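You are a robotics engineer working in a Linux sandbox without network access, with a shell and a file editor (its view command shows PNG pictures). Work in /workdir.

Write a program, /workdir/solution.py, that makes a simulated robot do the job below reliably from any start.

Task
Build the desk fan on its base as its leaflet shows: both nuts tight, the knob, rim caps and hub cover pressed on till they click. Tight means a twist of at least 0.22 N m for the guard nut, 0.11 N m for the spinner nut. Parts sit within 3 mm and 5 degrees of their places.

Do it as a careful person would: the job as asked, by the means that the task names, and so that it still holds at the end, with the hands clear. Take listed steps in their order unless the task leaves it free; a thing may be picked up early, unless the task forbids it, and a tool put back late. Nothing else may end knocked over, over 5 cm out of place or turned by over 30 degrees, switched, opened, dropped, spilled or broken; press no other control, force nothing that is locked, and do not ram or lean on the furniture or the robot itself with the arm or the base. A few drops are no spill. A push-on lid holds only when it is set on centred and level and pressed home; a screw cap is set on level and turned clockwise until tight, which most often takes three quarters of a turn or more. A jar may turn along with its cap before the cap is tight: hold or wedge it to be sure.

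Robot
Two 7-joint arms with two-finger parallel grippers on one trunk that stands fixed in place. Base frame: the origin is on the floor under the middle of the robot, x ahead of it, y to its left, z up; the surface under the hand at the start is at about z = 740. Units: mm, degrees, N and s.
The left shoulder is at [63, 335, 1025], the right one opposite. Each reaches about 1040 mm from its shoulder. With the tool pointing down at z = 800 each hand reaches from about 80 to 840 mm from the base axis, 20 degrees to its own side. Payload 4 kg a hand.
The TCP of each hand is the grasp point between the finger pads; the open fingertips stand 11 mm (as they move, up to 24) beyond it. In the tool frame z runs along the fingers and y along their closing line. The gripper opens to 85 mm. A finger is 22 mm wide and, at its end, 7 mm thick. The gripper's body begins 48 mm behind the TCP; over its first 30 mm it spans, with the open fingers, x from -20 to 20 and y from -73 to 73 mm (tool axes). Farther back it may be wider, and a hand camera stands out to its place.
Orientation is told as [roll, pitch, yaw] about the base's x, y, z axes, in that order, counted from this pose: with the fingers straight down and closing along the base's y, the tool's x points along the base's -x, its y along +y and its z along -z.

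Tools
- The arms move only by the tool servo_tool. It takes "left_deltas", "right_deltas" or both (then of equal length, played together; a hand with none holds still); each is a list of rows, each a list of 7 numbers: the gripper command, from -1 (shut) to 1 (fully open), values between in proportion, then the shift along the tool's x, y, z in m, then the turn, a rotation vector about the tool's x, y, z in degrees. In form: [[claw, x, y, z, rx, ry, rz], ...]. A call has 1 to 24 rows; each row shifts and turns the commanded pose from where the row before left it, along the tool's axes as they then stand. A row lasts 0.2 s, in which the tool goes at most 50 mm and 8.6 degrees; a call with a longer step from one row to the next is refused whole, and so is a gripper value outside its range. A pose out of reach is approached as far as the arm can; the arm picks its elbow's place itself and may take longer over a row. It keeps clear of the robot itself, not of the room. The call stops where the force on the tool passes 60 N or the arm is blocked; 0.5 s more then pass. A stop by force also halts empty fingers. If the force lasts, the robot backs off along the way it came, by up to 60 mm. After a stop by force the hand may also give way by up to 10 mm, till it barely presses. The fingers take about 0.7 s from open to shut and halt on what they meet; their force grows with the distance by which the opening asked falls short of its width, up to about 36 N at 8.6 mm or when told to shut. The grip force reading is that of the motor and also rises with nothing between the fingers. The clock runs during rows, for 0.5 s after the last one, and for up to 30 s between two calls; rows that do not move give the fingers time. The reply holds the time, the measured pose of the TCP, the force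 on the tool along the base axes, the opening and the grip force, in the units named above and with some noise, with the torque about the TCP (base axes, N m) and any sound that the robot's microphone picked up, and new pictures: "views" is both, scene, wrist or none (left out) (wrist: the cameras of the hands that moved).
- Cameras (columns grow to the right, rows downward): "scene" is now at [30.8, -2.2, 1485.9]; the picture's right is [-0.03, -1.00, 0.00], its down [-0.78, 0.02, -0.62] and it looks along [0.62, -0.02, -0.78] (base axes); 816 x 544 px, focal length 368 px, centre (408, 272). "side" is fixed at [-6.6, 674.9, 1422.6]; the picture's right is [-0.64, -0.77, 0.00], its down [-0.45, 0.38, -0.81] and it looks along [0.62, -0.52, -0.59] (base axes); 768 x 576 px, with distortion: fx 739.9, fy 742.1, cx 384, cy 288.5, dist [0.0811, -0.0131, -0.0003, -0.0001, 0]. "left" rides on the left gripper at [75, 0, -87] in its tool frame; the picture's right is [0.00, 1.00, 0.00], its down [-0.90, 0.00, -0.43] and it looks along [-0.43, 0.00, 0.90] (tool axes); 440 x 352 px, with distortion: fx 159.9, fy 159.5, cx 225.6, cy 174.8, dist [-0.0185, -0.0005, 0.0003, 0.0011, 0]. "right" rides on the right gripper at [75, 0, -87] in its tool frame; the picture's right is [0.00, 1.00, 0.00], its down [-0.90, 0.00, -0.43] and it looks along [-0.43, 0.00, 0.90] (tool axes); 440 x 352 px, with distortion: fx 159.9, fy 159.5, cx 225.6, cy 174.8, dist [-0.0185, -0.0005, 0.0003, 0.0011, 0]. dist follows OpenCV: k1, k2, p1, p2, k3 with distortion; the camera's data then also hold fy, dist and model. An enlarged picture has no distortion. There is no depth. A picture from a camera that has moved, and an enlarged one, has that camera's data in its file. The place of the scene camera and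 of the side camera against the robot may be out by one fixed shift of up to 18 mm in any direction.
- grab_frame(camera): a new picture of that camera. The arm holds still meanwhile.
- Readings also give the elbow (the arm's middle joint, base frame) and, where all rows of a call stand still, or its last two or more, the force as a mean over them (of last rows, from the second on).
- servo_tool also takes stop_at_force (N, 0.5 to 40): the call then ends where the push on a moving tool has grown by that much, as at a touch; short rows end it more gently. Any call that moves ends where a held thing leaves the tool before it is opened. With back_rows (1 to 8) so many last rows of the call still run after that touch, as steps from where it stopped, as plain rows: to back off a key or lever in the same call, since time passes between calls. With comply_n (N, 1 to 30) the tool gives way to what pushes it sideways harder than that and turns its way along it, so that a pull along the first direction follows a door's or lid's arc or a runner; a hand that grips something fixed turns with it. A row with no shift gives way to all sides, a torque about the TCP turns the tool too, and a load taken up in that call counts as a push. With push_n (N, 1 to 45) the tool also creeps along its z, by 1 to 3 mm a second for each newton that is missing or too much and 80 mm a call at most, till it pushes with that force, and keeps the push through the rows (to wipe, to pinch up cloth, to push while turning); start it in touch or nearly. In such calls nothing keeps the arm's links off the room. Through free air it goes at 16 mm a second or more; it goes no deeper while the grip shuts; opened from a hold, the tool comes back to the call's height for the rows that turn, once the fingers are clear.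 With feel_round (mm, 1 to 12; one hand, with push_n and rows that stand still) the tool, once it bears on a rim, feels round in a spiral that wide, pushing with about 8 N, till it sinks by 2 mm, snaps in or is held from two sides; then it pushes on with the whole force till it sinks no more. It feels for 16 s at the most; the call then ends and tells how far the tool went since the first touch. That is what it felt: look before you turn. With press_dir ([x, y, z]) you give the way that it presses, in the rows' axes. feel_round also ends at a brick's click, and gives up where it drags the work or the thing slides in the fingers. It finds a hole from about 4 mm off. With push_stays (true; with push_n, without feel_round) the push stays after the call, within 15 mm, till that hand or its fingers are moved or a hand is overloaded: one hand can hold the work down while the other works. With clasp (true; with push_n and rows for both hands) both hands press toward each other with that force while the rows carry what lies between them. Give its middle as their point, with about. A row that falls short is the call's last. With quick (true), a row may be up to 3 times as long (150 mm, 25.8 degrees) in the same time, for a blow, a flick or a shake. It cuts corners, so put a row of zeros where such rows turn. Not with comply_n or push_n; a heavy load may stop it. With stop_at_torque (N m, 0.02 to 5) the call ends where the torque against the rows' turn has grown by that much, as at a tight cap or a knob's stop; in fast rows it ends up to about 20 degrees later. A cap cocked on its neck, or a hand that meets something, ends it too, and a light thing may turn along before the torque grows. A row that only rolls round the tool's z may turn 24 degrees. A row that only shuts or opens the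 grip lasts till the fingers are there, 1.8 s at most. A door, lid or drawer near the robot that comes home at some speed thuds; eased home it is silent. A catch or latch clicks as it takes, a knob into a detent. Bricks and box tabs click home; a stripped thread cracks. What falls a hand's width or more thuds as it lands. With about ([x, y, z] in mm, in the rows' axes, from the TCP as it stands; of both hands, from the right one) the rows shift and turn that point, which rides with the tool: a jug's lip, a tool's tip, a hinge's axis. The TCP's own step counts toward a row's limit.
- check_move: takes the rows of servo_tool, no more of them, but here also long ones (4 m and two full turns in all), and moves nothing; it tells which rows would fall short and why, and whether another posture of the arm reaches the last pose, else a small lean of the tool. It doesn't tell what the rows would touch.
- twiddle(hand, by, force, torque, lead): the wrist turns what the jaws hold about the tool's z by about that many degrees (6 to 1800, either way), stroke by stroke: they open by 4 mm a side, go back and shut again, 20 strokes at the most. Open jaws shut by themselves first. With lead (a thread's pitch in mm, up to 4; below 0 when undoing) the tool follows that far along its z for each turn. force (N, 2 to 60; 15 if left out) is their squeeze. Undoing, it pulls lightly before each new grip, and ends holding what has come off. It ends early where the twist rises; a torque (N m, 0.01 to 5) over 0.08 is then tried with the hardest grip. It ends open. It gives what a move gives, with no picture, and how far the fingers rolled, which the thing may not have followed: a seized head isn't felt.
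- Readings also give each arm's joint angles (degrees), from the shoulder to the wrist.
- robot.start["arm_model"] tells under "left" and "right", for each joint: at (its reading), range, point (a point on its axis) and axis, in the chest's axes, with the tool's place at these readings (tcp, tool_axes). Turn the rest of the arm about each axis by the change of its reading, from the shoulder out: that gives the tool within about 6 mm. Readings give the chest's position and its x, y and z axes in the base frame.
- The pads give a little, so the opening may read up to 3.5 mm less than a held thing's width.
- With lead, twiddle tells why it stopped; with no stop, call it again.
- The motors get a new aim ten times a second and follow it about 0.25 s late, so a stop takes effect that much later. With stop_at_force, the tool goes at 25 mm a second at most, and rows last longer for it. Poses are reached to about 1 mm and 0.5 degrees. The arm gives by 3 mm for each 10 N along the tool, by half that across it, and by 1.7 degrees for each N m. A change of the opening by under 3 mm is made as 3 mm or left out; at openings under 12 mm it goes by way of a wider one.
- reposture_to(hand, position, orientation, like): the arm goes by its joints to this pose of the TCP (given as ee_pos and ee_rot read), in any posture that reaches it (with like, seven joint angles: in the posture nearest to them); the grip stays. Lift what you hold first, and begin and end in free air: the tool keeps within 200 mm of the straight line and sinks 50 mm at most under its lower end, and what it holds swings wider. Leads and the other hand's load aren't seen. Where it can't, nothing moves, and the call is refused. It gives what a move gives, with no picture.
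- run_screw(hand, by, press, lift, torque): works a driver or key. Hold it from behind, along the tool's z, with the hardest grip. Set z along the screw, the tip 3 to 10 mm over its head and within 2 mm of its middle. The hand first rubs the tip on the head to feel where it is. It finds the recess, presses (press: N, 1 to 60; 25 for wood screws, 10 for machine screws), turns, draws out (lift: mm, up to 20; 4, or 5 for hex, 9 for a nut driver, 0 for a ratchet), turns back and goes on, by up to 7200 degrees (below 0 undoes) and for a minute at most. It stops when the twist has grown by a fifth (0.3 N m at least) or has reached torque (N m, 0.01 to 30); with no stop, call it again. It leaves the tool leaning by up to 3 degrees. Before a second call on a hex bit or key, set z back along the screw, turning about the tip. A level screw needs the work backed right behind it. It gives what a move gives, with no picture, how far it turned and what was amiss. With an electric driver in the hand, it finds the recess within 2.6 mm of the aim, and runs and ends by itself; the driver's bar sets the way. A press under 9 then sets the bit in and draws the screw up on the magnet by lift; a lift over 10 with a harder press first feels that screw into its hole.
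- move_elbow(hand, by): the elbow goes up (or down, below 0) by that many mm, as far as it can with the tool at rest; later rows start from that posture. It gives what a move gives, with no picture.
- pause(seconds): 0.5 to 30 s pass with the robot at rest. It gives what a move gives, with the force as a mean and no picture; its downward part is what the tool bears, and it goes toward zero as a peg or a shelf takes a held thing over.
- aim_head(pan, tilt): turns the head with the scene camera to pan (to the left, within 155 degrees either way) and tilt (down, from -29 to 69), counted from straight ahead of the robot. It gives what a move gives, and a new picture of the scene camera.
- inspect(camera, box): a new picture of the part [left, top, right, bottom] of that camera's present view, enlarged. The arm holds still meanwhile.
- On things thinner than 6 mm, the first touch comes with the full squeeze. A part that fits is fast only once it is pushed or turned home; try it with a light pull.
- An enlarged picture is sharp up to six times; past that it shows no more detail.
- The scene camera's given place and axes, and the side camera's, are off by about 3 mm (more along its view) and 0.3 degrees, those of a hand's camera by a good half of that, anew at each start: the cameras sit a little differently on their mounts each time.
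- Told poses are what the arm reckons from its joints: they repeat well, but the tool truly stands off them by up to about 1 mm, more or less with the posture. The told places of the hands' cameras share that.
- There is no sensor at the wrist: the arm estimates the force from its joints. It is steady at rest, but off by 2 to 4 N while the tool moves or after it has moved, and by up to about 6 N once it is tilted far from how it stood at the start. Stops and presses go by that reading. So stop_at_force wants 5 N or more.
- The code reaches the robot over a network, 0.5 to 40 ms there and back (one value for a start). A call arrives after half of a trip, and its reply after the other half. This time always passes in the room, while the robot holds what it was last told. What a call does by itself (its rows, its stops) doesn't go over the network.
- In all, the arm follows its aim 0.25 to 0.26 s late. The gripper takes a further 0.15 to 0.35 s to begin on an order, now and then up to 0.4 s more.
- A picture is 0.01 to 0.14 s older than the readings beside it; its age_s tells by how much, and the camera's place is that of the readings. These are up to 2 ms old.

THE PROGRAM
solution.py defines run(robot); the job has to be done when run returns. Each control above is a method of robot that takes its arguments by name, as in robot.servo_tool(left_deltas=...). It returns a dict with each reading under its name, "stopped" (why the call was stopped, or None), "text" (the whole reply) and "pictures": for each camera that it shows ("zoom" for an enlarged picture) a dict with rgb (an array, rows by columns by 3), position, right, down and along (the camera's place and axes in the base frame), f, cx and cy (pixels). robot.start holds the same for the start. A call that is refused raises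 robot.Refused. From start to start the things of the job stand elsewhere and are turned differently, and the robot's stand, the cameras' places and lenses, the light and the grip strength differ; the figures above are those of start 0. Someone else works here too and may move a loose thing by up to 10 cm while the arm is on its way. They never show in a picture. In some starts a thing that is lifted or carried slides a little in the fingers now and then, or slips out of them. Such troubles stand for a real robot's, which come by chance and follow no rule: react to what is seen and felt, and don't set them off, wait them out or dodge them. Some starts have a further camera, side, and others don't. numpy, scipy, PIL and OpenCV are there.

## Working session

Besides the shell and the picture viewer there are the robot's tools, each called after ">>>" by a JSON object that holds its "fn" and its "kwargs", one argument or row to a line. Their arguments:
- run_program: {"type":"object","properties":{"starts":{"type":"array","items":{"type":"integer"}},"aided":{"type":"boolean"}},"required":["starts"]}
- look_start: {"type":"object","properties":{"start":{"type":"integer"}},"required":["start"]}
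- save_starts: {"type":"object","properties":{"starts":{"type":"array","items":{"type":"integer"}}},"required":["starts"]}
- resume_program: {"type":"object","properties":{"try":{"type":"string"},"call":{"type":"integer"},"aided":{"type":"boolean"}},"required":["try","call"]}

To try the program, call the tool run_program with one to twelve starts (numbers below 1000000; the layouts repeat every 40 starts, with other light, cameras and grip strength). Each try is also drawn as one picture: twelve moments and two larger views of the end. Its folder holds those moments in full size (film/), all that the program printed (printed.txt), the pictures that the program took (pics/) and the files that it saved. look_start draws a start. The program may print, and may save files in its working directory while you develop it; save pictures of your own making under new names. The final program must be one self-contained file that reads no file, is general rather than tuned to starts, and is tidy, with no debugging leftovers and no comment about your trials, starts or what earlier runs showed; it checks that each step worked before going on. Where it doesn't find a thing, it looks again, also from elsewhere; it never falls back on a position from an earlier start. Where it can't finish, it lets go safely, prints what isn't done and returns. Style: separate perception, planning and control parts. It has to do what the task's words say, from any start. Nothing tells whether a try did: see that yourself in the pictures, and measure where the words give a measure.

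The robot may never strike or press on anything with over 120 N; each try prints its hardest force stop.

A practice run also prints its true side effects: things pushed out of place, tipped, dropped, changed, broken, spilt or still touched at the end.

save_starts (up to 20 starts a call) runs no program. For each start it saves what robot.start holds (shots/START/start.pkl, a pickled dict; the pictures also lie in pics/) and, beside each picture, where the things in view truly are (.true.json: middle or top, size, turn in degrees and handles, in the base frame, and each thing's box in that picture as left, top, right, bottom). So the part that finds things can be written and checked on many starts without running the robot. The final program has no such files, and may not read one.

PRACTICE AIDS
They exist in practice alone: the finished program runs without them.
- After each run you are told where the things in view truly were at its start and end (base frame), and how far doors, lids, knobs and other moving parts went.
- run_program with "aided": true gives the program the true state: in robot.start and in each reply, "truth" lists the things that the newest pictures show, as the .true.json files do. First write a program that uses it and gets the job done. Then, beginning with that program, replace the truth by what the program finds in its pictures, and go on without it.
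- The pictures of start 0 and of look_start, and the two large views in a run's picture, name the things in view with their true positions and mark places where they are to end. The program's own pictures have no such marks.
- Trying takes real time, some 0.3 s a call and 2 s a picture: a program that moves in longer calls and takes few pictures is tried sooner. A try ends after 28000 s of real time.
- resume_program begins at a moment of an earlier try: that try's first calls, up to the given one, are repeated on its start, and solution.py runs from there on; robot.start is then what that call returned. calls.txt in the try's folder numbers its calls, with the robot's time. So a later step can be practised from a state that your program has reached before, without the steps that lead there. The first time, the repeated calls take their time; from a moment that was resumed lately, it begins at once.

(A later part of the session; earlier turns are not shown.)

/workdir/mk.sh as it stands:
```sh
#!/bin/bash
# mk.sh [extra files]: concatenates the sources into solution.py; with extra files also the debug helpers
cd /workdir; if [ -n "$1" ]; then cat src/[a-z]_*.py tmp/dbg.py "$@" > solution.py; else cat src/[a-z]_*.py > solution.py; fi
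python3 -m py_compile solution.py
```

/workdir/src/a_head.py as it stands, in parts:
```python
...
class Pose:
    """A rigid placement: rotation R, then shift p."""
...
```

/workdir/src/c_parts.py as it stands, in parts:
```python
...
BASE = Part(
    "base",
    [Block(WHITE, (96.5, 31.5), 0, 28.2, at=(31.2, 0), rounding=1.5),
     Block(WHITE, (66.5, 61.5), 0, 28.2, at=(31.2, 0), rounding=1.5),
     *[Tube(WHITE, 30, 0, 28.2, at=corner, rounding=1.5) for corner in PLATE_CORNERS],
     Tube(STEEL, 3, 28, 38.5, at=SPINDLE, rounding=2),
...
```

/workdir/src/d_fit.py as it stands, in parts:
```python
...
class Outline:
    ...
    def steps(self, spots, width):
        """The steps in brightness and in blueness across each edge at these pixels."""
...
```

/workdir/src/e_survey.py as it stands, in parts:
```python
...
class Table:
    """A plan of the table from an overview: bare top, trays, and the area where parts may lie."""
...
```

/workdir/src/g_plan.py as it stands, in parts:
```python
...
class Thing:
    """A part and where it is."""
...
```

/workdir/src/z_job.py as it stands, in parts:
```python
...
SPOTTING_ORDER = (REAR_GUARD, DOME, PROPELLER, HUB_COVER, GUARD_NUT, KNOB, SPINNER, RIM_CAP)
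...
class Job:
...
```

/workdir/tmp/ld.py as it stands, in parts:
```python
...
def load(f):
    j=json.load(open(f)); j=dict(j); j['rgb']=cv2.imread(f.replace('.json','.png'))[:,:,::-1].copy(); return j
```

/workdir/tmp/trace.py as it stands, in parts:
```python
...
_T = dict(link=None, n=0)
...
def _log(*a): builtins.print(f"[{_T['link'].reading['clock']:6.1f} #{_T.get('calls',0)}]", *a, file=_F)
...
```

```bash
cd /workdir; cat src/h_control.py
```

```text
# ============================================================================
# Control: the robot's tools behind a small interface
# ============================================================================

ROW_SHIFT, ROW_TURN, ROW_ROLL, MAX_ROWS = 45.0, 8.0, 22.0, 24
GENTLY = 12.0                                    # mm a row, near things
STROKE_ROWS = 11
STROKE_FEED = STROKE_ROWS * ROW_ROLL / 360       # the threads have a pitch of 1 mm
TOUCH = 7.0


class Trouble(Exception):
    """A step did not go as it should."""


def row_motion(row):
    """The motion that a row asks for. The robot takes rows to 0.1 mm and 0.01 degrees."""
    return Pose(1000 * np.array(row[1:4]), turn(row[4:]))


class Link:
    """The robot with its newest readings, and the count of the clicks that it has heard."""

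    def __init__(self, robot):
        self.robot, self.reading, self.clicks = robot, dict(robot.start), 0

    def call(self, tool, **arguments):
        try:
            reply = getattr(self.robot, tool)(**arguments)
        except self.robot.Refused as refusal:
            raise Trouble(f"{tool} was refused: {refusal}") from None
        self.reading.update(reply)
        self.clicks += any(word in str(reply.get("heard")) for word in ("snap", "click"))
        return reply


class Camera:
    """One camera: takes enlarged pictures of places in the room."""

    def __init__(self, link, name):
        self.link, self.name = link, name
        self.whole = link.robot.start["pictures"][name]
        self.mount, self.gains = Pose(), np.ones(3)

    def pose(self):
        return camera_pose(self.whole)

    def screens(self):
        return []

    def view(self, picture):
        return View(picture, self.mount, self.gains, self.screens())

    def look(self, points=None):
        """A view that just holds these points, or all that the camera sees."""
        size = np.array(self.whole["rgb"].shape[1::-1])
        low, high = np.zeros(2), size.astype(float)
        if points is not None:
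            local = (self.pose() @ self.mount).inverse()(points)
            pixels = (local[:, :2] / np.maximum(local[:, 2:], 10) * self.whole["f"]
                      + [self.whole["cx"], self.whole["cy"]])
            pixels = np.clip(pixels, 0, size)
            span = size * np.clip((np.ptp(pixels, axis=0) / size).max(), 1 / 6, 1)
            low = np.clip((pixels.min(0) + pixels.max(0) - span) / 2, 0, size - span)
            high = low + span
        box = [int(round(v)) for v in (*low, *high)]
        return self.view(self.link.call("inspect", camera=self.name, box=box)["pictures"]["zoom"])


class HeadCamera(Camera):

    def aim(self, pan, tilt):
        self.whole = self.link.call("aim_head", pan=pan, tilt=tilt)["pictures"]["scene"]


class HandCamera(Camera):

    def __init__(self, link, arm):
        super().__init__(link, arm.side)
        self.arm = arm
        self.in_tool = arm.pose.inverse() @ camera_pose(self.whole)

    def pose(self):
        return self.arm.pose @ self.in_tool

    def screens(self):
        return [(hand_solids(self.arm.opening), self.arm.pose)]


class Arm:
    """One arm: straight moves of its tool, its gripper, and its camera."""

    def __init__(self, link, side):
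        self.link, self.side = link, side
        model = link.robot.start["arm_model"][side]
        self.reach = Reach(model, np.array(link.reading["chest position"]))
        self.wrist_sense = -np.sign(np.dot(model["axis"][6], model["tool_axes"][2]))
        self.claw, self.aim = 1.0, self.pose
        self.held, self.grasp = None, None
        self.camera = HandCamera(link, self)

    def read(self, name):
        return np.array(self.link.reading[f"{self.side}_{name}"], float)

    @property
    def pose(self):
        attitude = Rotation.from_euler("xyz", self.read("ee_rot"), degrees=True).as_matrix()
        return Pose(self.read("ee_pos"), attitude @ FINGERS_DOWN)

    @property
    def opening(self):
        return float(self.read("gripper_width"))

    @property
    def push(self):
        return float(self.read("wrist_force")[2])

    @property
    def wrist(self):
        """The last joint's angle, counted the way the tool's yaw is."""
        return float(self.wrist_sense * self.read("joint angles")[6])

    @property
    def lean(self):
        return 180 - self.aim.tilt

    @property
    def swivel(self):
        """How far the elbow has swung from the top."""
        joints = self.read("joint angles")
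        return abs(joints[2]) if joints[1] > 0 else 180.0

    def holds(self, part):
        return abs(self.opening - part.width) < 2.0

    def _yaw_change(self, target):
        """The way round to the target's yaw that keeps the last joint within its range."""
        change = wrap(yaw_and_tilt(target)[0] - yaw_and_tilt(self.aim)[0])
        swing = wrap(bearing(self.reach.outward(target.p)) - bearing(self.reach.outward(self.aim.p)))
        if abs(change) < 10 and abs(swing) < 10:
            return change
        return min((change - 360, change, change + 360), key=lambda c: abs(self.wrist + c - swing))

    def rows_to(self, target, step=ROW_SHIFT):
        start = self.aim
        (yaw, tilt), (_, end_tilt) = yaw_and_tilt(start), yaw_and_tilt(target)
        change = self._yaw_change(target)
        count = int(np.ceil(max(np.linalg.norm(target.p - start.p) / step, 1e-3,
                                (abs(change) + np.linalg.norm(end_tilt - tilt)) / ROW_TURN)))
        rows, before = [], start
        for share in np.arange(1, count + 1) / count:
            pose = Pose(start.p + share * (target.p - start.p),
                        turn(tilt + share * (end_tilt - tilt)) @ turn(UP * (yaw + share * change))
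                        @ FINGERS_DOWN)
            change_in_tool = before.inverse() @ pose
            rows.append([self.claw, *np.round(change_in_tool.p / 1000, 4),
                         *np.round(rotvec_of(change_in_tool.R), 2)])
            before = before @ row_motion(rows[-1])
        return rows

    def play(self, rows, **options):
        """Runs rows; gives the reason for a stop, or None."""
        for first in range(0, len(rows), MAX_ROWS):
            batch = [[float(v) for v in row] for row in rows[first:first + MAX_ROWS]]
            reply = self.link.call("servo_tool", **{f"{self.side}_deltas": batch}, **options)
            if reply["stopped"]:
                self.aim = self.pose
                return reply["stopped"]
            for row in batch:
                self.aim = self.aim @ row_motion(row)
        return None

    def still(self, count=1):
        return [[self.claw, 0, 0, 0, 0, 0, 0]] * count

    def move(self, target, step=ROW_SHIFT):
        """A move through free air that has to arrive, with whatever the hand holds.

        Each arrival also draws the aim toward the reading, so that the two do not drift apart.
        """
        for _ in range(3):
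            stopped = self.play(self.rows_to(target, step) + self.still())
            if stopped:
                raise Trouble(f"the {self.side} arm was stopped: {stopped}")
            if self.held and not self.holds(self.held):
                raise Trouble(f"the {self.held.name} is no longer held as it was")
            miss = np.r_[self.pose.p - target.p, rotvec_of(self.pose.R @ target.R.T)]
            arrived = np.linalg.norm(miss[:3]) < 1.6 and np.linalg.norm(miss[3:]) < 1.0
            self.aim = self.aim.nudged(miss * (0.4 if arrived else 0.9))
            if arrived:
                return
        if np.linalg.norm(miss[:3]) > 4 or np.linalg.norm(miss[3:]) > 2:
            raise Trouble(f"the {self.side} arm does not reach {target.p.round()}")

    def rise(self, z=TRAVEL_Z, step=ROW_SHIFT):
        if self.aim.p[2] < z - 1:
            self.move(self.reach.drawn_in(Pose([*self.aim.p[:2], z], self.aim.R)), step)

    def is_over(self, target):
        return (np.linalg.norm((target.p - self.aim.p)[:2]) < 20
                and abs(self._yaw_change(target)) < 15)

    def travel(self, target):
        """Up, across over everything on the table, and down to the target."""
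        if not self.is_over(target):
            self.rise()
            if self.swivel > 80 and self.lean < 2:
                self.right_elbow()
            if target.p[2] < TRAVEL_Z - 1:
                self.move(self.reach.drawn_in(Pose([*target.p[:2], TRAVEL_Z], target.R)))
        self.move(target, GENTLY if target.p[2] < TRAVEL_Z - 1 else ROW_SHIFT)

    def right_elbow(self):
        """High over the table, brings the elbow back on top: swung far round, it limits the reach."""
        self.rise(REST_Z)
        like = self.reach.elbow_up(self.aim.p) + [float(self.read("joint angles")[6])]
        try:
            self.link.call("reposture_to", hand=self.side, position=self.read("ee_pos").tolist(),
                           orientation=self.read("ee_rot").tolist(), like=like)
        except Trouble:
            self.link.call("move_elbow", hand=self.side, by=200)
        self.aim = self.pose

    def park(self):
        rest = self.reach.over(np.array([400, 480 * np.sign(self.reach.shoulder[1]), 0]), REST_Z)
        if np.linalg.norm(self.aim.p - rest.p) > 5:
            self.travel(rest)
            if self.swivel > 25:
                self.right_elbow()

    def feel(self, target, force=TOUCH, step=4.0):
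        """Moves toward the target till something is touched; tells whether it was."""
        return self.play(self.rows_to(target, step), stop_at_force=force) is not None

    def lower(self, target, forces, low_enough, step=4.0):
        """Feels down to the target. Stopped above a height, it goes on with the next force."""
        for force in forces:
            touched = self.feel(target, force, step)
            if not touched or self.pose.p[2] < low_enough:
                break
        return touched

    def _push_down(self, rows, force, **options):
        self.play(self.still(rows), push_n=force, press_dir=(-UP @ self.aim.R).tolist(), **options)
        self.aim = self.pose

    def bear_down(self, force):
        """Pushes straight down, and keeps that up while the other hand works."""
        self._push_down(8, force, push_stays=True)

    def feel_round(self):
        """With the held part on the brink of its seat, feels round till it sinks."""
        self._push_down(2, 8, feel_round=3)

    def set_opening(self, opening):
        """The opening that the fingers take with the next rows."""
        self.claw = float(np.clip(opening / 42.5 - 1, -1, 1))

    def grip(self, opening):
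        self.set_opening(opening)
        self.play(self.still())

    def let_go(self, part):
        self.held = None
        self.grip(part.width + FINGER_ROOM)

    def stroke_yaw(self):
        """The yaw from which a stroke stays in the middle of the last joint's range."""
        return yaw_and_tilt(self.aim)[0] + STROKE_ROWS * ROW_ROLL / 2 - self.wrist

    def stroke(self, width, feed):
        """One light grip that turns a nut clockwise and follows it down, then back with open jaws."""
        sinks = np.diff(np.round(np.linspace(0, feed, STROKE_ROWS + 1) / 1000, 4))
        self.set_opening(width - 3)
        rows = self.still() + [[self.claw, 0, 0, sink, 0, 0, ROW_ROLL] for sink in sinks]
        self.set_opening(width + FINGER_ROOM)
        rows += self.still() + [[self.claw, 0, 0, 0, 0, 0, -ROW_ROLL]] * STROKE_ROWS
        stopped = self.play(rows)
        if stopped:
            raise Trouble(f"the {self.side} arm was stopped: {stopped}")

    def twiddle(self, by, torque):
        """Turns a nut on with the wrist's own strokes; tells whether it came to a stop."""
        reply = self.link.call("twiddle", hand=self.side, by=by, torque=torque, lead=1.0)
        self.aim = self.pose
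        self.set_opening(self.opening)
        return bool(reply["stopped"])
```

```bash
cd /workdir; cat src/z_job.py
```

```text
# ============================================================================
# The job
# ============================================================================

ATTEMPTS = 8
TABLE_CORNERS = np.array([(x, y, TABLE_Z) for x in (250, 880) for y in (-620, 620)])
SPOTTING_ORDER = (REAR_GUARD, DOME, PROPELLER, HUB_COVER, GUARD_NUT, KNOB, SPINNER, RIM_CAP)
SEARCH_STATIONS = np.array([(x, y, TABLE_Z) for y, xs in ((400, (420, 660)), (130, (660, 420)),
                            (-130, (420, 660)), (-400, (660, 420))) for x in xs], float)
PRESS_DEPTHS = range(8, 30, 3)
HARDEST_PRESS = 48.0
STEADYING_PUSH = 15.0


class Job:

    def __init__(self, robot):
        self.link = Link(robot)
        self.arms = [Arm(self.link, side) for side in ("left", "right")]
        self.head = HeadCamera(self.link, "scene")
        self.world = World()
        self.steps, self.pan, self.surveyed = list(LEAFLET), 0, False
        self.clicks_before, self.presses = 0, 0

    def other(self, arm):
        return self.arms[arm is self.arms[0]]

    def nearest_arm(self, point):
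        return min(self.arms, key=lambda arm: arm.reach.distance(point))

    # ---- Looking round

    def overview(self):
        for arm in self.arms:
            arm.park()
        self.head.aim(self.pan, 53)
        picture = self.head.look(TABLE_CORNERS).picture
        self.head.gains = colour_gains(self.head.view(picture),
                                       plan_points(TABLE_Z)[70:290:4, 70:-70:4].reshape(-1, 3))
        return self.head.view(picture)

    def spot_loose(self, view):
        """Takes stock of the parts that are still to be fitted."""
        world = self.world
        spotter, world.loose = Spotter(view, world.table), []
        for part in SPOTTING_ORDER:
            count = sum(step.part is part for step in self.steps)
            world.loose += [Thing(part, pose) for _, pose in spotter.spot(part, world.parts(), count)]

    def survey(self):
        view = self.overview()
        table = Table(view)
        if table.covers(self.world.table):
            self.world.table = table
        try:
            self.find_fan(self.head)
        except Trouble:
            self.watch_fan(self.nearest_arm(self.world.fan.p))
        self.spot_loose(view)

    def search(self, part):
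        """Looks for a part all over the table with the hands' cameras."""
        world = self.world
        for station in SEARCH_STATIONS:
            arm = self.nearest_arm(station)
            self.other(arm).park()
            arm.set_opening(85)
            arm.travel(arm.reach.over(station, TRAVEL_Z))
            spots = Spotter(arm.camera.look(), world.table).spot(part, world.parts(), 2)
            for _, spot in spots:
                view = arm.camera.look(part.bounds(spot, 22))
                pose, support = locate(view, Model.of(part, world.parts()), spot, 18,
                                       turns_of(part, 45))
                if support > ENOUGH:
                    return world.loose.append(Thing(part, pose))

    def find_fan(self, camera, near=()):
        """Measures the fan where it stood, else within a hand's breadth of there."""
        world = self.world
        model = Model(world.built, near)
        for reach, turned in ((10, 4), (130, 40)):
            view = camera.look(world.fan_bounds(reach))
            pose, support = locate(view, model, world.fan, reach, turns_of(BASE, turned))
            if support > ENOUGH:
                world.fan = pose
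                return view
        raise Trouble("the fan is not in sight")

    def watch_fan(self, arm):
        self.other(arm).park()
        arm.travel(arm.reach.over(self.world.fan.p, TRAVEL_Z))
        return self.find_fan(arm.camera)

    # ---- Getting ready

    def find_base(self):
        """Finds the base from the head, then sets the head camera's place right by a hand's."""
        world, head = self.world, self.head
        view = self.overview()
        world.table = Table(view)
        spots = Spotter(view, world.table).spot(BASE, [], 2)
        for _, spot in spots:
            close = head.look(BASE.bounds(spot))
            world.fan, support = locate_base(close, spot)
            if support > ENOUGH:
                break
        else:
            self.pan = 15 if self.pan <= 0 else -15
            raise Trouble("the base is not in sight")
        from_head, _ = fit_pose([close], Model.of(BASE), world.fan, (30, 30, 30, 0.3, 0.3, 4))

        arm = self.nearest_arm(world.fan.p)
        arm.travel(arm.reach.over(world.fan.p, TRAVEL_Z, 90))
        self.balance_colours(arm)
        seen = arm.camera.look(BASE.bounds(world.fan, 30))
        world.fan, support = locate(seen, Model.of(BASE), world.fan, 32, turns_of(BASE, 4))
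        if support < ENOUGH:
            raise Trouble("the base is not where the head camera saw it")
        head.mount = head.mount.shifted((world.fan.p - from_head.p) @ close.told.R)
        view = head.view(view.picture)
        world.table = Table(view)
        self.spot_loose(view)
        self.surveyed = True

    def balance_colours(self, arm):
        bare = plan_points(TABLE_Z)[grown(self.world.table.bare, -20)]
        near = np.linalg.norm(bare - arm.pose.p, axis=1) < 550
        arm.camera.gains = colour_gains(arm.camera.look(), bare[near][::4])

    def draw_base_near(self):
        """Carries the base just clear of the table to where both hands can work on it."""
        world = self.world
        shift = plan_base_shift(world, [arm.reach for arm in self.arms])
        if not shift.any():
            return
        arm, base = self.nearest_arm(world.fan.p), Thing(BASE, world.fan)
        goal = world.fan.p + shift
        self.take(arm, base)
        arm.move(arm.aim.shifted(UP * 9), 3)
        arm.move(arm.aim.shifted(goal - base.pose.p), 10)
        arm.feel(arm.aim.shifted(-UP * 10), step=2)
        world.fan = Pose.level(goal, base.pose.yaw)
        arm.let_go(BASE)
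        arm.rise(step=GENTLY)

    def calibrate(self, arm):
        """Finds how a hand's camera sits, from views of the base from both sides."""
        world, views, places = self.world, [], []
        self.other(arm).park()
        for roll, back in ((90, 0), (-90, 0), (-90, 45)):
            arm.travel(arm.reach.over(world.fan.p, 945, roll) @ Pose((back, 0, 0)))
            if not views:
                self.balance_colours(arm)
            views.append(self.find_fan(arm.camera))
            views.append(arm.camera.look(world.fan(
                [heading(a) * 45 + UP * z for a in range(0, 360, 30) for z in (100, 150)])))
            places.append(world.fan.p)
        if np.ptp(places, axis=0).max() > 10:
            raise Trouble("the base has moved between two pictures")
        arm.camera.mount, world.fan = fit_mount(views, Model.of(BASE), world.fan)

    # ---- Taking a part

    def look_down(self, arm, thing, grip, height):
        """Hovers over a grip and measures the thing there."""
        part = thing.part
        arm.set_opening(part.width + FINGER_ROOM)
        arm.travel(arm.reach.drawn_in(Pose([*grip.p[:2], height], grip.R)))
        view = arm.camera.look(part.bounds(thing.pose, 22))
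        model = Model.of(part, [] if part is BASE else self.world.parts(but=thing))
        pose, support = locate(view, model, thing.pose, 18, turns_of(part, 4 if part is BASE else 45))
        if support < ENOUGH:
            raise Trouble(f"the {part.name} is not where it was")
        thing.pose = Pose.level(np.r_[pose.p[:2], thing.pose.p[2]], pose.yaw)

    def take(self, arm, thing, offset=0.0):
        """Closes the fingers on a thing where it stands."""
        world, part = self.world, thing.part
        self.look_down(arm, thing, plan_grip(world, arm.reach, thing, offset), TRAVEL_Z)
        grip, planned_for = plan_grip(world, arm.reach, thing, offset), thing.pose
        self.look_down(arm, thing, grip, max(HOVER_Z, thing.pose.p[2] + part.height + 48))
        turned = wrap(thing.pose.yaw - planned_for.yaw, part.period) if part.period else 0.0
        grip = Pose.level(thing.pose.p, turned) @ grip.shifted(-planned_for.p)
        arm.move(arm.reach.drawn_in(Pose([*grip.p[:2], arm.aim.p[2]], grip.R)))
        deepest = thing.pose.p[2] + min(part.tips + 8, part.height - 4) + fingertip(part.width)
        if arm.lower(grip, (TOUCH, TOUCH + 3), max(deepest, grip.p[2] + 1.5)):
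            arm.move(arm.aim.shifted(UP * 1.0))
        if arm.pose.p[2] > max(deepest, grip.p[2] + 1.5) + 1.5:
            raise Trouble(f"the fingers met something on their way to the {part.name}")
        arm.grip(0)
        if not arm.holds(part):
            arm.let_go(part)
            raise Trouble(f"the fingers did not get the {part.name}")
        arm.held, arm.grasp = part, expected_grasp(arm.pose, thing)

    def set_down(self, arm):
        """Stands what a hand holds on a clear spot of the table, and lets go."""
        world, part = self.world, arm.held
        arm.rise(step=GENTLY)
        spot = Pose(plan_clear_spot(world, arm.reach, part, arm.pose.p))
        spot = spot @ plan_placing(world, arm.reach, part, arm.grasp, spot)[0]
        tool = spot @ arm.grasp.inverse()
        arm.travel(tool.shifted(UP * 40))
        arm.lower(tool.shifted(-UP * 6), (TOUCH, TOUCH + 3), tool.p[2] + 8)
        arm.let_go(part)
        arm.rise(HOVER_Z, GENTLY)
        world.loose.append(Thing(part, spot))
        return world.loose[-1]

    def fetch(self, arm, thing, step):
        """Lifts a loose part. One that may lie askew on something is first stood level."""
        world = self.world
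        for _ in range(2):
            self.take(arm, thing, plan_offset(world, arm.reach, step))
            world.loose.remove(thing)
            self.clicks_before, self.presses = self.link.clicks, 0
            arm.rise(max(HOVER_Z, arm.aim.p[2] + 60), GENTLY)
            if thing.pose.p[2] < RIM_Z and not world.table.on_edge(thing.part, thing.pose.p):
                return
            thing = self.set_down(arm)
        raise Trouble(f"the {step.part.name} does not stand level")

    # ---- Fitting a part

    def check_grasp(self, arm, view):
        pose, support = locate_held(view, arm.held, arm.pose @ arm.grasp, self.world.fan_parts())
        if support < ENOUGH:
            raise Trouble(f"the {arm.held.name} is not seen in the fingers")
        arm.grasp = arm.pose.inverse() @ pose

    def put_on(self, arm, step):
        """Lowers the held part onto its seat and lets it go there."""
        world, part = self.world, step.part
        turned, _ = plan_placing(world, arm.reach, part, arm.grasp, world.seat(step, step.rest))

        def tool_at(height):
            return world.seat(step, height) @ turned @ arm.grasp.inverse()

        def in_hand():
            return [(part, arm.pose @ arm.grasp)]

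        for _ in range(2):
            arm.travel(plan_lookout(arm.reach, part, arm.grasp, tool_at(step.rest)))
            self.find_fan(arm.camera, in_hand())
            if part.radius > 30:
                self.check_grasp(arm, arm.camera.look(part.bounds(arm.pose @ arm.grasp)))
            else:
                arm.travel(tool_at(step.mouth + 22))
                view = arm.camera.look(np.r_[part.bounds(arm.pose @ arm.grasp),
                                             part.bounds(world.seat(step, step.rest - 12), 14)])
                self.check_grasp(arm, view)
                pose, support = locate(view, Model(world.built, in_hand()), world.fan, 4,
                                       spread=SLIDING)
                if support < ENOUGH:
                    continue
                world.fan = pose
            arm.travel(tool_at(step.mouth + 6))
            seated = tool_at(step.rest + 1.8).p[2]
            arm.lower(tool_at(step.rest - 3), (6, 9), seated, step=2.5)
            if seated < arm.pose.p[2] < tool_at(step.mouth + 3).p[2]:
                arm.feel_round()
                arm.lower(arm.aim.shifted(UP * (seated - 5 - arm.aim.p[2])), (6,), seated, step=2.5)
            if arm.pose.p[2] < seated and arm.holds(part):
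                arm.let_go(part)
                arm.rise(TABLE_Z + step.mouth + part.height + 45, GENTLY)
                return
            arm.rise(step=GENTLY)
        raise Trouble(f"the {part.name} does not go onto its seat")

    def on_seat(self, arm, step):
        """The pose of a step's part if it is on its seat. A guard askew there counts as loose."""
        world, part = self.world, step.part
        if step.clicks and self.clicked():
            return world.seat(step, step.home)
        high = world.seat(step, step.rest)
        if part.radius > 30:
            arm.travel(arm.reach.over(world.fan.p, TRAVEL_Z, yaw=yaw_and_tilt(arm.aim)[0]))
            view = self.find_fan(arm.camera, [(part, high)])
        else:
            arm.travel(arm.reach.over(high.p, high.p[2] + part.height + 65,
                                      yaw=yaw_and_tilt(arm.aim)[0]))
            view = arm.camera.look(part.bounds(high, 25))
            pose, support = locate(view, Model(world.built, [(part, high)]), world.fan, 5,
                                   spread=SLIDING)
            if support > ENOUGH:
                world.fan = pose
            else:
                view = self.find_fan(arm.camera, [(part, high)])
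        low, high = world.seat(step, step.home), world.seat(step, step.rest)
        pose, support = locate_seated(view, part, low, high, world.fan_parts())
        off = pose.p - low.p
        if (support > ENOUGH and np.linalg.norm(off[:2]) < 3 and pose.tilt < 2.5
                and -3 < off[2] < step.rest - step.home + 3):
            return pose
        if support > ENOUGH and part.period:
            world.loose = [thing for thing in world.loose if thing.part is not part]
            world.loose.append(Thing(part, pose))
        return None

    def press(self, arm, step):
        """Presses on a part with shut fingers, harder and harder till it clicks."""
        world = self.world
        top = world.seat(step, step.rest).p + UP * (step.part.height + fingertip(0))
        arm.set_opening(0)
        arm.travel(tool_pose(top + UP * 10, yaw_and_tilt(arm.aim)[0]))
        arm.lower(arm.aim.shifted(-UP * 16), (6, 9), top[2] + 3, step=2)
        touch, clicks = arm.pose, self.link.clicks
        if abs(touch.p[2] - top[2]) > 4:
            raise Trouble(f"the {step.part.name} is not felt on its seat")
        way = plan_press_way(world, arm.reach, step)
        for depth in PRESS_DEPTHS:
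            stopped = arm.play(arm.rows_to(touch.shifted(way * depth), 2.5) + arm.still(2))
            if stopped or self.link.clicks > clicks or arm.push > HARDEST_PRESS:
                break
        arm.play(arm.rows_to(touch.shifted(UP * 2), 4))
        arm.rise(top[2] + 30, GENTLY)

    def steady(self, helper):
        """One hand bears down on the base's plate, so that it does not turn with a nut."""
        self.watch_fan(helper)
        tool = plan_steadying(self.world, helper.reach)
        helper.set_opening(0)
        helper.travel(tool.shifted(UP * 30))
        helper.lower(tool.shifted(-UP * 4), (6, 9), tool.p[2] + 14, step=2)
        if not 0 < helper.pose.p[2] - tool.p[2] + 4 < 20:
            raise Trouble("the base's plate is not felt")
        helper.bear_down(STEADYING_PUSH)

    def screw(self, arm, step, nut):
        """Runs a nut down its thread in long strokes, then tightens it."""
        part = step.part
        tool = tool_pose(nut.p + UP * (part.tips + fingertip(part.width)), arm.stroke_yaw())
        arm.set_opening(part.width + FINGER_ROOM)
        arm.move(Pose(arm.aim.p, tool.R))
        arm.move(Pose([*tool.p[:2], arm.aim.p[2]], tool.R))
        arm.lower(tool, (TOUCH, TOUCH + 3), tool.p[2] + 2)
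        if arm.pose.p[2] > tool.p[2] + 2:
            raise Trouble(f"the fingers do not get round the {part.name}")
        to_go = min(nut.p[2] - TABLE_Z, step.rest) - step.home
        for stroke in range(int(max(to_go - 0.3, 0) / STROKE_FEED)):
            arm.stroke(part.width, STROKE_FEED + (stroke == 0))
        stops = 0
        for _ in range(5):
            if stops < 2:
                stops += arm.twiddle(90 if stops else 540, step.torque)
        arm.let_go(part)
        arm.rise(arm.aim.p[2] + 45, GENTLY)
        if stops < 2:
            raise Trouble(f"the {part.name} does not come tight")

    def clicked(self):
        return self.link.clicks > self.clicks_before

    def press_home(self, arm, step):
        """Makes sure of a push fit: it clicks, or else stays put under the hardest press twice."""
        if not self.clicked():
            self.press(arm, step)
            self.presses += 1
        if not self.clicked() and self.presses < 2:
            raise Trouble(f"the {step.part.name} does not click")

    def loose_part(self, part, again):
        world = self.world
        if again and not world.loose_ones(part):
            self.search(part)
        if not world.loose_ones(part):
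            raise Trouble(f"no {part.name} is in sight")
        return min(world.loose_ones(part), key=lambda t: np.linalg.norm(t.pose.p - world.fan.p))

    def fit(self, step, again):
        """One step of the leaflet. Once tried before, its part may be on its seat already."""
        world, part = self.world, step.part
        arm, pose = self.nearest_arm(world.seat(step, 0).p), None
        if again:
            view = self.watch_fan(arm)
            world.fan, _ = locate_turned(view, Model(world.built), world.fan)
            pose = self.on_seat(arm, step)
        if pose is None:
            thing = self.loose_part(part, again)
            arm = self.nearest_arm(thing.pose.p)
        helper = self.other(arm)
        if step.torque:
            self.steady(helper)
        else:
            helper.park()
        if pose is None:
            self.fetch(arm, thing, step)
            self.put_on(arm, step)
        if step.clicks:
            self.press_home(arm, step)
        pose = self.on_seat(arm, step)
        if pose and step.torque:
            self.screw(arm, step, pose)
            pose = self.on_seat(arm, step)
            arm.park()
            if pose and pose.p[2] > TABLE_Z + step.home + 2:
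                raise Trouble(f"the {part.name} is stuck above its seat")
        if pose is None:
            raise Trouble(f"the {part.name} is not on its seat")
        seat = Pose.level(np.r_[pose.p[:2], TABLE_Z + step.home], pose.yaw)
        world.built.append((part, world.fan.inverse() @ seat))

    # ---- The whole

    def free_hands(self):
        """Puts down what the hands hold, and takes them clear of everything."""
        for arm in sorted(self.arms, key=lambda arm: arm.lean):
            if arm.held is BASE:
                if arm.holds(BASE):
                    arm.feel(arm.aim.shifted(-UP * 10), step=2)
                base = arm.pose @ arm.grasp
                self.world.fan = Pose.level([*base.p[:2], TABLE_Z], base.yaw)
            elif arm.held and arm.holds(arm.held):
                self.set_down(arm)
            if arm.held:
                arm.let_go(arm.held)
            arm.rise(step=GENTLY)
            arm.park()

    def persist(self, action):
        """Tries something several times, with a new look round after each trouble."""
        for attempt in range(ATTEMPTS):
            try:
                if attempt:
                    self.free_hands()
                    if self.surveyed:
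                        self.survey()
                return action(attempt > 0)
            except Trouble as trouble:
                print(f"Trouble: {trouble}.")
        raise Trouble("giving up")

    def build(self):
        self.persist(lambda again: self.find_base())
        self.persist(lambda again: self.draw_base_near())
        for arm in reversed(self.arms):
            self.persist(lambda again: self.calibrate(arm))
        while self.steps:
            self.clicks_before, self.presses = self.link.clicks, 0
            self.persist(lambda again: self.fit(self.steps[0], again))
            print(f"Fitted the {self.steps.pop(0).part.name}.")


def run(robot):
    job = Job(robot)
    try:
        job.build()
    except Trouble:
        print("Not done: " + ", ".join(step.part.name for step in job.steps) + ".")
    for _ in range(3):
        try:
            return job.free_hands()
        except Trouble as trouble:
            print(f"Trouble in taking the hands clear: {trouble}.")
```

```bash
cd /workdir; cat tmp/trace.py tmp/dbg.py; ls tmp; ls runs | tail -30; df -h /workdir | tail -1
```

```text
# ---------------- development trace (never part of the final file)
import os, time, traceback, pickle
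np.set_printoptions(suppress=True, precision=1, linewidth=200)
_T = dict(link=None, n=0)
import builtins
_F = open('trace.txt', 'w', buffering=1)
def _log(*a): builtins.print(f"[{_T['link'].reading['clock']:6.1f} #{_T.get('calls',0)}]", *a, file=_F)
def print(*a):
    _log('>>>', *a)
    if not str(a[0]).startswith('Fitted'): builtins.print(str(a[0])[:110])
def _truth(part, pose):
    tp = true_poses(_T['link'].reading.get('truth') or [], part)
    if not tp: return ''
    t = min(tp, key=lambda t: np.linalg.norm(t.p - pose.p))
    tilt = [u['tilt'] for u in _T['link'].reading['truth'] if u['name'] == TRUE_NAMES.get(part.name, part.name) and np.linalg.norm(np.array(u['centre'][:2]) - t.p[:2]) < 40]
    return f"err {(pose.p - t.p)}" + (f" TRUETILT {tilt[0]}" if tilt and tilt[0] else '') + (f" yaw {wrap(pose.yaw - t.yaw, part.period):.1f}" if part.period else '')
_call = Link.call
def call(self, tool, **kw):
    _T['link'] = self; _T['calls'] = _T.get('calls', 0) + 1
    r = _call(self, tool, **kw)
    side = 'left' if 'left_deltas' in kw or kw.get('hand') == 'left' else 'right'
    if r.get('stopped') or r.get('heard') or tool == 'twiddle':
        _log('  ', tool, side, 'touch' if 'as much as was asked' in str(r.get('stopped')) else str(r.get('stopped'))[:90], r.get('heard') or '', '| p', np.array(r[side + '_ee_pos']), 'F', np.array(r[side + '_wrist_force']), 'w', r[side + '_gripper_width'], *([r.get('fingers rolled'), r.get('strokes')] if tool == 'twiddle' else []))
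    return r
Link.call = call
def _wrap_fit(name):
    f = globals()[name]
    def g(view, what, *a, **k):
        depth = _T.get('depth', 0); _T['depth'] = depth + 1; t0 = time.process_time()
        pose, s = f(view, what, *a, **k)
        _T['depth'] = depth
        if depth == 0:
            model = what if isinstance(what, Model) else Model.of(BASE) if name == 'locate_base' else Model.of(what, a[-1])
            start = what if name == 'locate_base' else a[0]
            part = model.members[0][0]; _T['n'] += 1; tag = f"o{_T['n']:03d}_{name}_{part.name.replace(' ', '_')}"
            _log('  ', tag, show(pose), f"s {s:.2f} moved {pose.p - start.p}", _truth(part, pose), f"cpu {time.process_time() - t0:.1f}")
            overlay(view, model, pose, tag, 1.0)
            if name == 'locate_held':
                fp, fs = fit_pose([view], model, pose, FREE); _log('      free', fp.p - pose.p, f"tilt {fp.tilt:.1f} s {fs:.2f}")
            pickle.dump(dict(name=name, picture=view.picture, pose=(view.pose.p, view.pose.R), gains=view.rgb.sum((0, 1)) / view.picture['rgb'].sum((0, 1)), start=(start.p, start.R), fit=(pose.p, pose.R), support=s,
                members=[(q.name, l.p, l.R) for q, l in model.members], near=[(q.name, l.p, l.R) for q, l in model.near], hand=[(h.p, h.R) for _, h in view.screens], truth=_T['link'].reading.get('truth'),
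                widths=[_T['link'].reading[k + '_gripper_width'] for k in ('left', 'right')], tools=[_T['link'].reading[k + '_ee_pos'] for k in ('left', 'right')]) | dict(picture={k: v for k, v in view.picture.items() if k != 'rgb'}, png=cv2.imencode('.jpg', view.picture['rgb'], [cv2.IMWRITE_JPEG_QUALITY, 96])[1]), open(tag + '.pkl', 'wb'))
        return pose, s
    globals()[name] = g
for _n in ('locate', 'locate_base', 'locate_held', 'locate_seated', 'locate_turned'): _wrap_fit(_n)
def _wrap_method(cls, name, after=None):
    f = getattr(cls, name)
    def g(self, *a, **k):
        if _T['link'] and not after: _log(name, *[getattr(x, 'side', None) or getattr(getattr(x, 'part', None), 'name', '') for x in a])
        r = f(self, *a, **k)
        if after: after(self, r, *a, **k)
        return r
    setattr(cls, name, g)
for _n in ('find_base', 'draw_base_near', 'calibrate', 'take', 'set_down', 'put_on', 'press', 'steady', 'screw', 'free_hands', 'survey'): _wrap_method(Job, _n)
_wrap_method(Job, 'calibrate', lambda s, r, arm: _log('   mount', arm.camera.mount.p, rotvec_of(arm.camera.mount.R).round(2).tolist(), show(s.world.fan), _truth(BASE, s.world.fan), 'gains', arm.camera.gains.round(2).tolist()))
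_wrap_method(Job, 'find_base', lambda s, r: _log('   head mount', s.head.mount.p))
_wrap_method(Job, 'spot_loose', lambda s, r, v: _log('   loose', [(t.part.name, t.pose.p[:2].round().tolist()) for t in s.world.loose]))
_wrap_method(Job, 'take', lambda s, r, arm, th, *a: _log('   gripped', arm.pose.p, arm.read('ee_rot'), 'w', arm.opening, 'wrist', round(arm.wrist), 'grasp', arm.grasp.p))
_wrap_method(Arm, 'lower', lambda s, r, t, *a, **k: _log('   lowered', s.side, 'touch', r, 'at', s.pose.p - t.p, 'F', s.read('wrist_force'), 'foot', (s.pose @ s.grasp).p - UP * TABLE_Z if s.held else ''))
_wrap_method(Arm, 'stroke', lambda s, r, *a: _log('   stroke', s.pose.p, 'wrist', round(s.wrist), 'F', s.read('wrist_force'), 'helperF', np.array(s.link.reading[('right' if s.side == 'left' else 'left') + '_wrist_force'])))
_play = Arm.play
def play(self, rows, **o):
    r = _play(self, rows, **o)
    if abs(self.push) > 12 and not r and not o.get('push_stays') and len(rows) > 2 and not getattr(self, 'held', None) is BASE: _log('   push', self.side, self.read('wrist_force'), 'p', self.pose.p)
    return r
Arm.play = play
_move = Arm.move
def move(self, target, *a):
    n = _T.get('calls', 0); rows = len(self.rows_to(target, *a)) + 1
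    try: _move(self, target, *a)
    except Trouble:
        _log('   MOVE FAILED', self.side, target.p, self.pose.p - target.p, self.read('joint angles').round(), 'w', self.opening); raise
    if _T['calls'] - n > (rows + 23) // 24: _log('   (move repeated)', self.side, target.p, self.pose.p - target.p, self.read('joint angles').round())
Arm.move = move

_wrap_method(Arm, 'right_elbow', lambda s, r: _log('   right_elbow', s.side, s.pose.p, s.read('joint angles').round()))
_wrap_method(Arm, 'feel_round', lambda s, r: _log('   FELT ROUND', s.side, 'foot', (s.pose @ s.grasp).p - UP * TABLE_Z, s.read('wrist_force'), [l[:200] for l in s.link.reading['text'].splitlines() if not l.startswith(('left', 'right', 'chest', 'head', 'clock'))]))
_wrap_method(Job, 'search')
def _true_loose(s, r, v):
    _log('   true ', [(t['name'][:9], t['centre'], t['tilt']) for t in s.link.reading.get('truth') or [] if t['name'] in [TRUE_NAMES.get(st.part.name, st.part.name) for st in s.steps[:1]]])
_wrap_method(Job, 'spot_loose', _true_loose)


def overlay(view, model, pose, name=None, scale=1.5):
    o=Outline(view,model,pose)
    im=cv2.resize((255*np.clip(view.rgb[:,:,::-1]/255.,0,1)**0.7).astype(np.uint8),None,fx=scale,fy=scale,interpolation=cv2.INTER_CUBIC)
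    if len(o.points):
        off,st=o.find(pose,4)
        for u,d,s in zip(view.project(pose(o.points)),off,st):
            cv2.circle(im,tuple(np.round(((u+.5)*scale-.5)*16).astype(int)),14,(0,255,0) if s>0 and abs(d)<2 else (0,0,255),-1,cv2.LINE_AA,4)
    if name: cv2.imwrite(name+'.jpg',im)
    return im
def show(p): return f"{p.p.round(1)} yaw {p.yaw:.1f} tilt {p.tilt:.1f}"
TRUE_NAMES={'base':'desk fan base','pegged guard':'pegged fan guard','propeller':'fan propeller','domed guard':'domed fan guard','knob':'fan speed knob'}
def true_poses(things,part):
    out=[]
    for t in things:
        if t['name']==TRUE_NAMES.get(part.name,part.name):
            p=np.r_[t['centre'][:2],t['foot_top_z'][0]]; yaw=t['yaw']
            if part is BASE: yaw-=90; p=p-31*heading(yaw)
            if part is PROPELLER: p=p-8*heading(yaw)
            out.append(Pose.level(p,yaw))
    return out
base_lib.py
dbg.py
e1.py
e10.py
e11.py
e12.py
e13.py
e14.py
e15.py
e16.py
e17.py
e2.py
e20.py
e21.py
e22.py
e26.py
e3.py
e30.py
e4.py
e5.py
e6.py
e7.py
e8.py
e9.py
g1.py
g2.py
g3.py
g4.py
g5.py
geo.py
lay.py
ld.py
m.png
m2.png
mont.py
o_cap.png
o_gn.png
o_hub.png
o_knob.png
o_prop.png
o_sn.png
p1.pkl
p2.pkl
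r1.py
r2.py
r3.py
r4.py
trace.py
tri.py
x.py
022_start0
023_start0
024_start0
025_start0
025_start1
025_start3
025_start4
025_start5
025_start6
025_start7
025_start8
026_start8
027_start8
028_start8
029_start1
029_start14
029_start18
029_start2
029_start20
029_start25
029_start27
029_start28
029_start4
029_start8
030_start43
030_start45
030_start46
030_start47
030_start49
030_start50
/dev/vda        252G  2.8G   79G   4% /
```

```bash
cd /workdir; cat tmp/x.py; echo ----; cat tmp/e26.py | head -40; echo ----; cat tmp/e30.py; head -5 runs/029_start4/calls.txt; grep -h "left the tool" runs/02[59]*/trace.txt | cut -c1-200
```

```text
np.set_printoptions(suppress=True)
N=[0]
def ov(v,solids,pose,tag):
    N[0]+=1; overlay(v,solids,pose,f'o{N[0]:02d}_{tag}')
def tpose(link,name,k=0):
    t=truth(link,name)[k]
    if 'base' in name:
        yaw=t['yaw']-90; return Pose.level(np.r_[t['centre'][:2],740]-31*heading(yaw),yaw)
    p=np.r_[t['centre'][:2],t['foot_top_z'][0]]
    if 'prop' in name: p=p-8*heading(t['yaw'])
    return Pose.level(p,t['yaw'])
def st(link,*names):
    print('   truth',[(t['name'],t['centre'],t['yaw'],t['tilt'],t['foot_top_z']) for t in link.reading['truth'] if t['name'] in names])
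def rep(a,tag=''):
    t=a.link.reading['text'].splitlines()
    print(tag,'t',a.link.reading['clock'],'p',a.pose.p,'rot',a.read('ee_rot'),'F',a.force,'T',a.read('wrist_torque'),'w',a.opening,[l for l in t if not l.startswith(('left','right','chest','head','clock'))])
def travel(a,tool,z=950):
    if a.aim.p[2]<z-1: a.move(a.aim.shifted(UP*(z-a.aim.p[2])))
    a.move(Pose([tool.p[0],tool.p[1],max(z,tool.p[2])],tool.R))
    if tool.p[2]<z: a.move(tool)
def measure(a,part,pose,reach=4,spread=(3,3,.5,.05,.05,3),screens=(),solids=None,pts=None,turns=(0,)):
    solids=solids or part.solids
    v=a.camera.look(around(pose,part.radius+6,0,part.height) if pts is None else pts,screens)
    s,p=slide_to_fit(v,solids,pose,reach,turns); f=fit_pose([v],solids,p,spread)
    print('  fit',part.name,show(f.pose),round(s,2),round(f.support,2),f.count); ov(v,solids,f.pose,part.name.replace(' ','_')); return f.pose
def pick(a,part,pose,yaw,foot=2.5,width=None):
    width=width or 2*part.radius
    travel(a,tool_pose(pose.p+UP*(part.height+50),yaw))
    pose=measure(a,part,pose)
    a.grip(width+14)
    a.move(tool_pose(pose.p+UP*(foot+fingertip(width)),yaw),step=15)
    a.grip(0); rep(a,'gripped')
    g=a.pose.inverse()@pose
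    a.move(a.aim.shifted(UP*50),step=15)
    return inhand(a,part,g)
def inhand(a,part,g):
    p=measure(a,part,a.pose@g,2,(2,2,.7,2,2,2))
    g2=a.pose.inverse()@p; print('  grasp',g.p.round(2),'->',g2.p.round(2),rotvec_of(g2.R@g.R.T).round(2)); return g2
def tool_for(seat,g,yaw):
    t=seat@g.inverse(); d=wrap(yaw-yaw_and_tilt(t)[0]); return Pose(seat.p,turn(UP*d)@seat.R)@g.inverse()
def calibrate(a,base,yaws):
    views=[]
    for y in yaws:
        travel(a,tool_pose(base.p*[1,1,0]+UP*945,y))
        views.append(a.camera.look(around(base,45,100,150)))
        views.append(a.camera.look(base([[x,y,z] for x in (-66,128) for y in (-62,62) for z in (0,28)])))
    s,b=slide_to_fit(views[0],BASE.solids,base,5)
    a.camera.mount,b=fit_mount(views,BASE.solids,b); print('mount',a.camera.mount.p.round(2),rotvec_of(a.camera.mount.R).round(2),show(b)); return b
class Shim:
    """for resumed runs: merges the saved start with the resumed reply"""
    def __init__(s,robot,n):
        import pickle
        s._r=robot; s.start=pickle.load(open(f'/workdir/shots/{n}/start.pkl','rb')); s.first=dict(s.start); s.now=robot.start
    def __getattr__(s,k): return getattr(s._r,k)
def resumed(robot,n):
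    sh=Shim(robot,n); link=Link(sh); L=Arm(link,'left'); R=Arm(link,'right')
    link.reading.update(robot.start); link.call('pause',seconds=0.5)
    for a in (L,R):
        a.aim=a.pose; a.claw=-1.0 if a.read('grip_force')>10 else min(1.0,a.opening/42.5-1)
    return link,L,R
----

_c2 = Link.call
def call2(self, tool, **kw):
    r = _c2(self, tool, **kw)
    if tool in ('servo_tool', 'reposture_to', 'move_elbow'):
        s = 'left' if 'left_deltas' in kw or kw.get('hand') == 'left' else 'right'
        builtins.print(r['clock'], tool[:5], s, r[s + '_ee_pos'], r[s + '_ee_rot'][2], [round(v) for v in r[s + '_joint angles']], [l[:150] for l in r['text'].splitlines() if not l.startswith(('left', 'right', 'chest', 'head', 'clock'))])
    return r
Link.call = call2
def run(robot):
    job = Job(robot)
    a = job.arms[0]
    def rep(p):
        like = [-bearing(a.reach.outward(p.p)), 15, 0, 95, 0, 70, a.wrist_sense * wrap(yaw_and_tilt(p)[0] - bearing(a.reach.outward(p.p)) - 180)]
        builtins.print('like', np.round(like))
        job.link.call('reposture_to', hand='left', position=p.p.tolist(), orientation=[0, 0, yaw_and_tilt(p)[0]], like=[float(v) for v in like])
        a.aim = a.pose
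    job.arms[1].park()
    park = tool_pose([400, 480, 1080], 90)
    try:
        a.travel(park); rep(park)
        for p, roll in (((564, 59), 90), ((564, 59), -130), ((340, -100), 0), ((340, -100), 140), ((640, 300), -140), ((400, 420), 140), ((300, 0), -140)):
            a.travel(a.reach.over(np.r_[p, 0], 985, roll))
        job.link.call('move_elbow', hand='left', by=300); a.aim = a.pose
        a.travel(park)
        job.link.call('move_elbow', hand='left', by=300); a.aim = a.pose
        rep(park)
        rep(tool_pose([500, 100, 1050], -100))
    except Trouble as t:
        builtins.print(t)
----

def keep(view, tag, link, **more):
    pickle.dump(dict(picture={k: v for k, v in view.picture.items() if k != 'rgb'}, png=cv2.imencode('.jpg', view.picture['rgb'], [cv2.IMWRITE_JPEG_QUALITY, 96])[1], pose=(view.pose.p, view.pose.R), gains=view.rgb.sum((0, 1)) / view.picture['rgb'].sum((0, 1)), hand=[(h.p, h.R) for _, h in view.screens], truth=link.reading.get('truth'), widths=[link.reading[k + '_gripper_width'] for k in ('left', 'right')], **more), open(tag + '.pkl', 'wb'))
def run(robot):
    job = Job(robot); link, world = job.link, job.world
    seed = int(abs(robot.start['left_ee_pos'][0]) * 10)
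    job.find_base()
    for arm in job.arms: arm.park()
    for arm in job.arms:
        arm.travel(arm.reach.over(np.array([450, np.sign(arm.reach.shoulder[1]) * 250, 0]), 985)); job.balance_colours(arm); arm.park()
    variants = [(215, 45), (215, 15), (60, 45), (60, 20), (30, 20), (170, 0)]
    k = 0
    for part in (RIM_CAP, RIM_CAP, RIM_CAP, RIM_CAP, KNOB, SPINNER, GUARD_NUT, HUB_COVER):
        k += 1
        try:
            thing = world.loose_ones(part)[0]; arm = job.nearest_arm(thing.pose.p); job.other(arm).park()
            job.take(arm, thing); world.loose.remove(thing)
            h, v = variants[(seed + k) % 6]
            side = np.sign(arm.reach.shoulder[1])
            at = np.array([350 + 30 * (k % 2), side * (-120 + 75 * k if side > 0 else 250), 0.])
            way = unit([-0.3, -side, 0]); z = arm.aim.p[2] - thing.pose.p[2] + TABLE_Z + h
            arm.rise(900, GENTLY)
            arm.move(Pose(np.r_[at[:2], 900] - way * 3 * v, arm.aim.R)); arm.move(Pose([*arm.aim.p[:2], z], arm.aim.R))
            rows = arm.rows_to(arm.aim.shifted(way * 5 * v + UP * .1), max(v, 1) + .1)
            for row in rows[(1 if v else 0):]: row[0] = 1.0
            arm.claw = 1.0; arm.held = None
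            arm.play(rows + arm.still(12)); arm.rise()
            arm.travel(arm.reach.over(at, 1040)); arm.camera.look()
            name = TRUE_NAMES.get(part.name, part.name)
            known = [t.pose.p for t in world.loose_ones(part)] + getattr(job, 'done', [])
            ts = [t for t in link.reading['truth'] if t['name'] == name and all(np.linalg.norm(np.array(t['centre'][:2]) - q[:2]) > 12 for q in known)]
            if not ts: builtins.print(part.name, h, v, 'LOST'); continue
            t = ts[0]; c = np.array(t['centre'], float); job.done = getattr(job, 'done', []) + [c]
            builtins.print(part.name, h, v, 'tilt', t['tilt'], 'went', (c - at)[:2].round(), 'z', c[2])
            if c[2] > 700 and arm.reach.distance(c) < 680 and (t['tilt'] > 20 or k > 4):
                for zz in (985, 840):
                    arm.travel(arm.reach.over(c, zz)); keep(arm.camera.look(part.bounds(Pose([*c[:2], TABLE_Z]), 22)), f'drop{k}_{zz}', link, part=part.name, true=t)
        except (Trouble, IndexError) as e:
            builtins.print(part.name, e); job.free_hands()
    job.free_hands(); keep(job.overview(), 'over', link)
1 5.3 s servo_tool
2 6.5 s servo_tool
3 11.8 s servo_tool
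4 12.9 s servo_tool
5 14.0 s aim_head
[  45.4 #22]    servo_tool left stopped in row 7 (left hand): the held thing left the tool; the commanded pose is now the   | p [599.   14.7 881.4] F [0.  0.2 0.2] w 0.0
[  45.4 #22] >>> Trouble: the left arm was stopped: stopped in row 7 (left hand): the held thing left the tool; the commanded pose is now the measured one.
[ 967.7 #434]    servo_tool right stopped in row 14 (right hand): the held thing left the tool; the commanded pose is now th  | p [ 521.  -299.8  834.3] F [1.4 1.8 5.5] w 0.0
[ 967.7 #434] >>> Trouble: the right arm was stopped: stopped in row 14 (right hand): the held thing left the tool; the commanded pose is now the measured one.
[ 770.7 #351]    servo_tool left stopped in row 7 (left hand): the held thing left the tool; the commanded pose is now the  thud | p [411.7 110.2 984.5] F [ 0.1 -0.2  1. ] w 0.0
[ 770.7 #351] >>> Trouble: the left arm was stopped: stopped in row 7 (left hand): the held thing left the tool; the commanded pose is now the measured one.
[ 600.3 #261]    servo_tool left stopped in row 14 (left hand): the held thing left the tool; the commanded pose is now the  | p [365.4 -38.  984.8] F [-1.6  1.4 -1.8] w 0.0
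[ 600.3 #261] >>> Trouble: the left arm was stopped: stopped in row 14 (left hand): the held thing left the tool; the commanded pose is now the measured one.
```

```bash
cd /workdir; cp -r src bak/src_030; cat >> tmp/trace.py <<'EOF'

# ---- state dumps, for resuming
def _pp(p): return None if p is None else (p.p, p.R)
def _dump(job):
    w = job.world; n = _T.get('calls', 0)
    st = dict(start={k: v for k, v in job.link.robot.start.items()}, steps=len(job.steps), fan=_pp(w.fan), built=[(q.name, _pp(l)) for q, l in w.built],
              loose=[(t.part.name, _pp(t.pose)) for t in w.loose], table=w.table and dict(vars(w.table)), clicks=job.link.clicks,
              job={k: v for k, v in vars(job).items() if isinstance(v, (int, float, bool))}, whole=job.head.whole,
              cams=[(_pp(c.mount), c.gains) for c in (job.head, job.arms[0].camera, job.arms[1].camera)],
              arms=[(_pp(a.aim), a.claw, a.held and a.held.name, _pp(a.grasp)) for a in job.arms])
    import gzip; pickle.dump(st, gzip.open(f'state_{n}.pkl.gz', 'wb', 1)); _log('   STATE', n)
_free = Job.free_hands
def _free_hands(self):
    _dump(self); return _free(self)
Job.free_hands = _free_hands
_fit = Job.fit
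def _fit_step(self, step, again):
    if not again: _dump(self)
    return _fit(self, step, again)
Job.fit = _fit_step
class _Shim:
    def __init__(s, robot, start): s._r, s.start = robot, start
    def __getattr__(s, k): return getattr(s._r, k)
def resumed_job(robot, folder, n):
    import gzip; st = pickle.load(gzip.open(f'/workdir/runs/{folder}/state_{n}.pkl.gz', 'rb'))
    parts = {q.name: q for q in (BASE, *SPOTTING_ORDER)}; P = lambda t: None if t is None else Pose(*t)
    job = Job(_Shim(robot, st['start'])); w = job.world
    job.link.reading.update(robot.start); job.link.clicks = st['clicks']; _T['link'] = job.link; _T['calls'] = n
    job.steps = job.steps[len(job.steps) - st['steps']:]; vars(job).update(st['job']); job.head.whole = st['whole']
    w.fan = P(st['fan']); w.built = [(parts[q], P(l)) for q, l in st['built']]; w.loose = [Thing(parts[q], P(l)) for q, l in st['loose']]
    if st['table']: w.table = Table.__new__(Table); vars(w.table).update(st['table'])
    for c, (m, g) in zip((job.head, job.arms[0].camera, job.arms[1].camera), st['cams']): c.mount, c.gains = P(m), g
    for a, (aim, claw, held, grasp) in zip(job.arms, st['arms']): a.aim, a.claw, a.held, a.grasp = P(aim), claw, parts.get(held), P(grasp)
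    return job
EOF
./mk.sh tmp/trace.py
```

```text
(no output)
```

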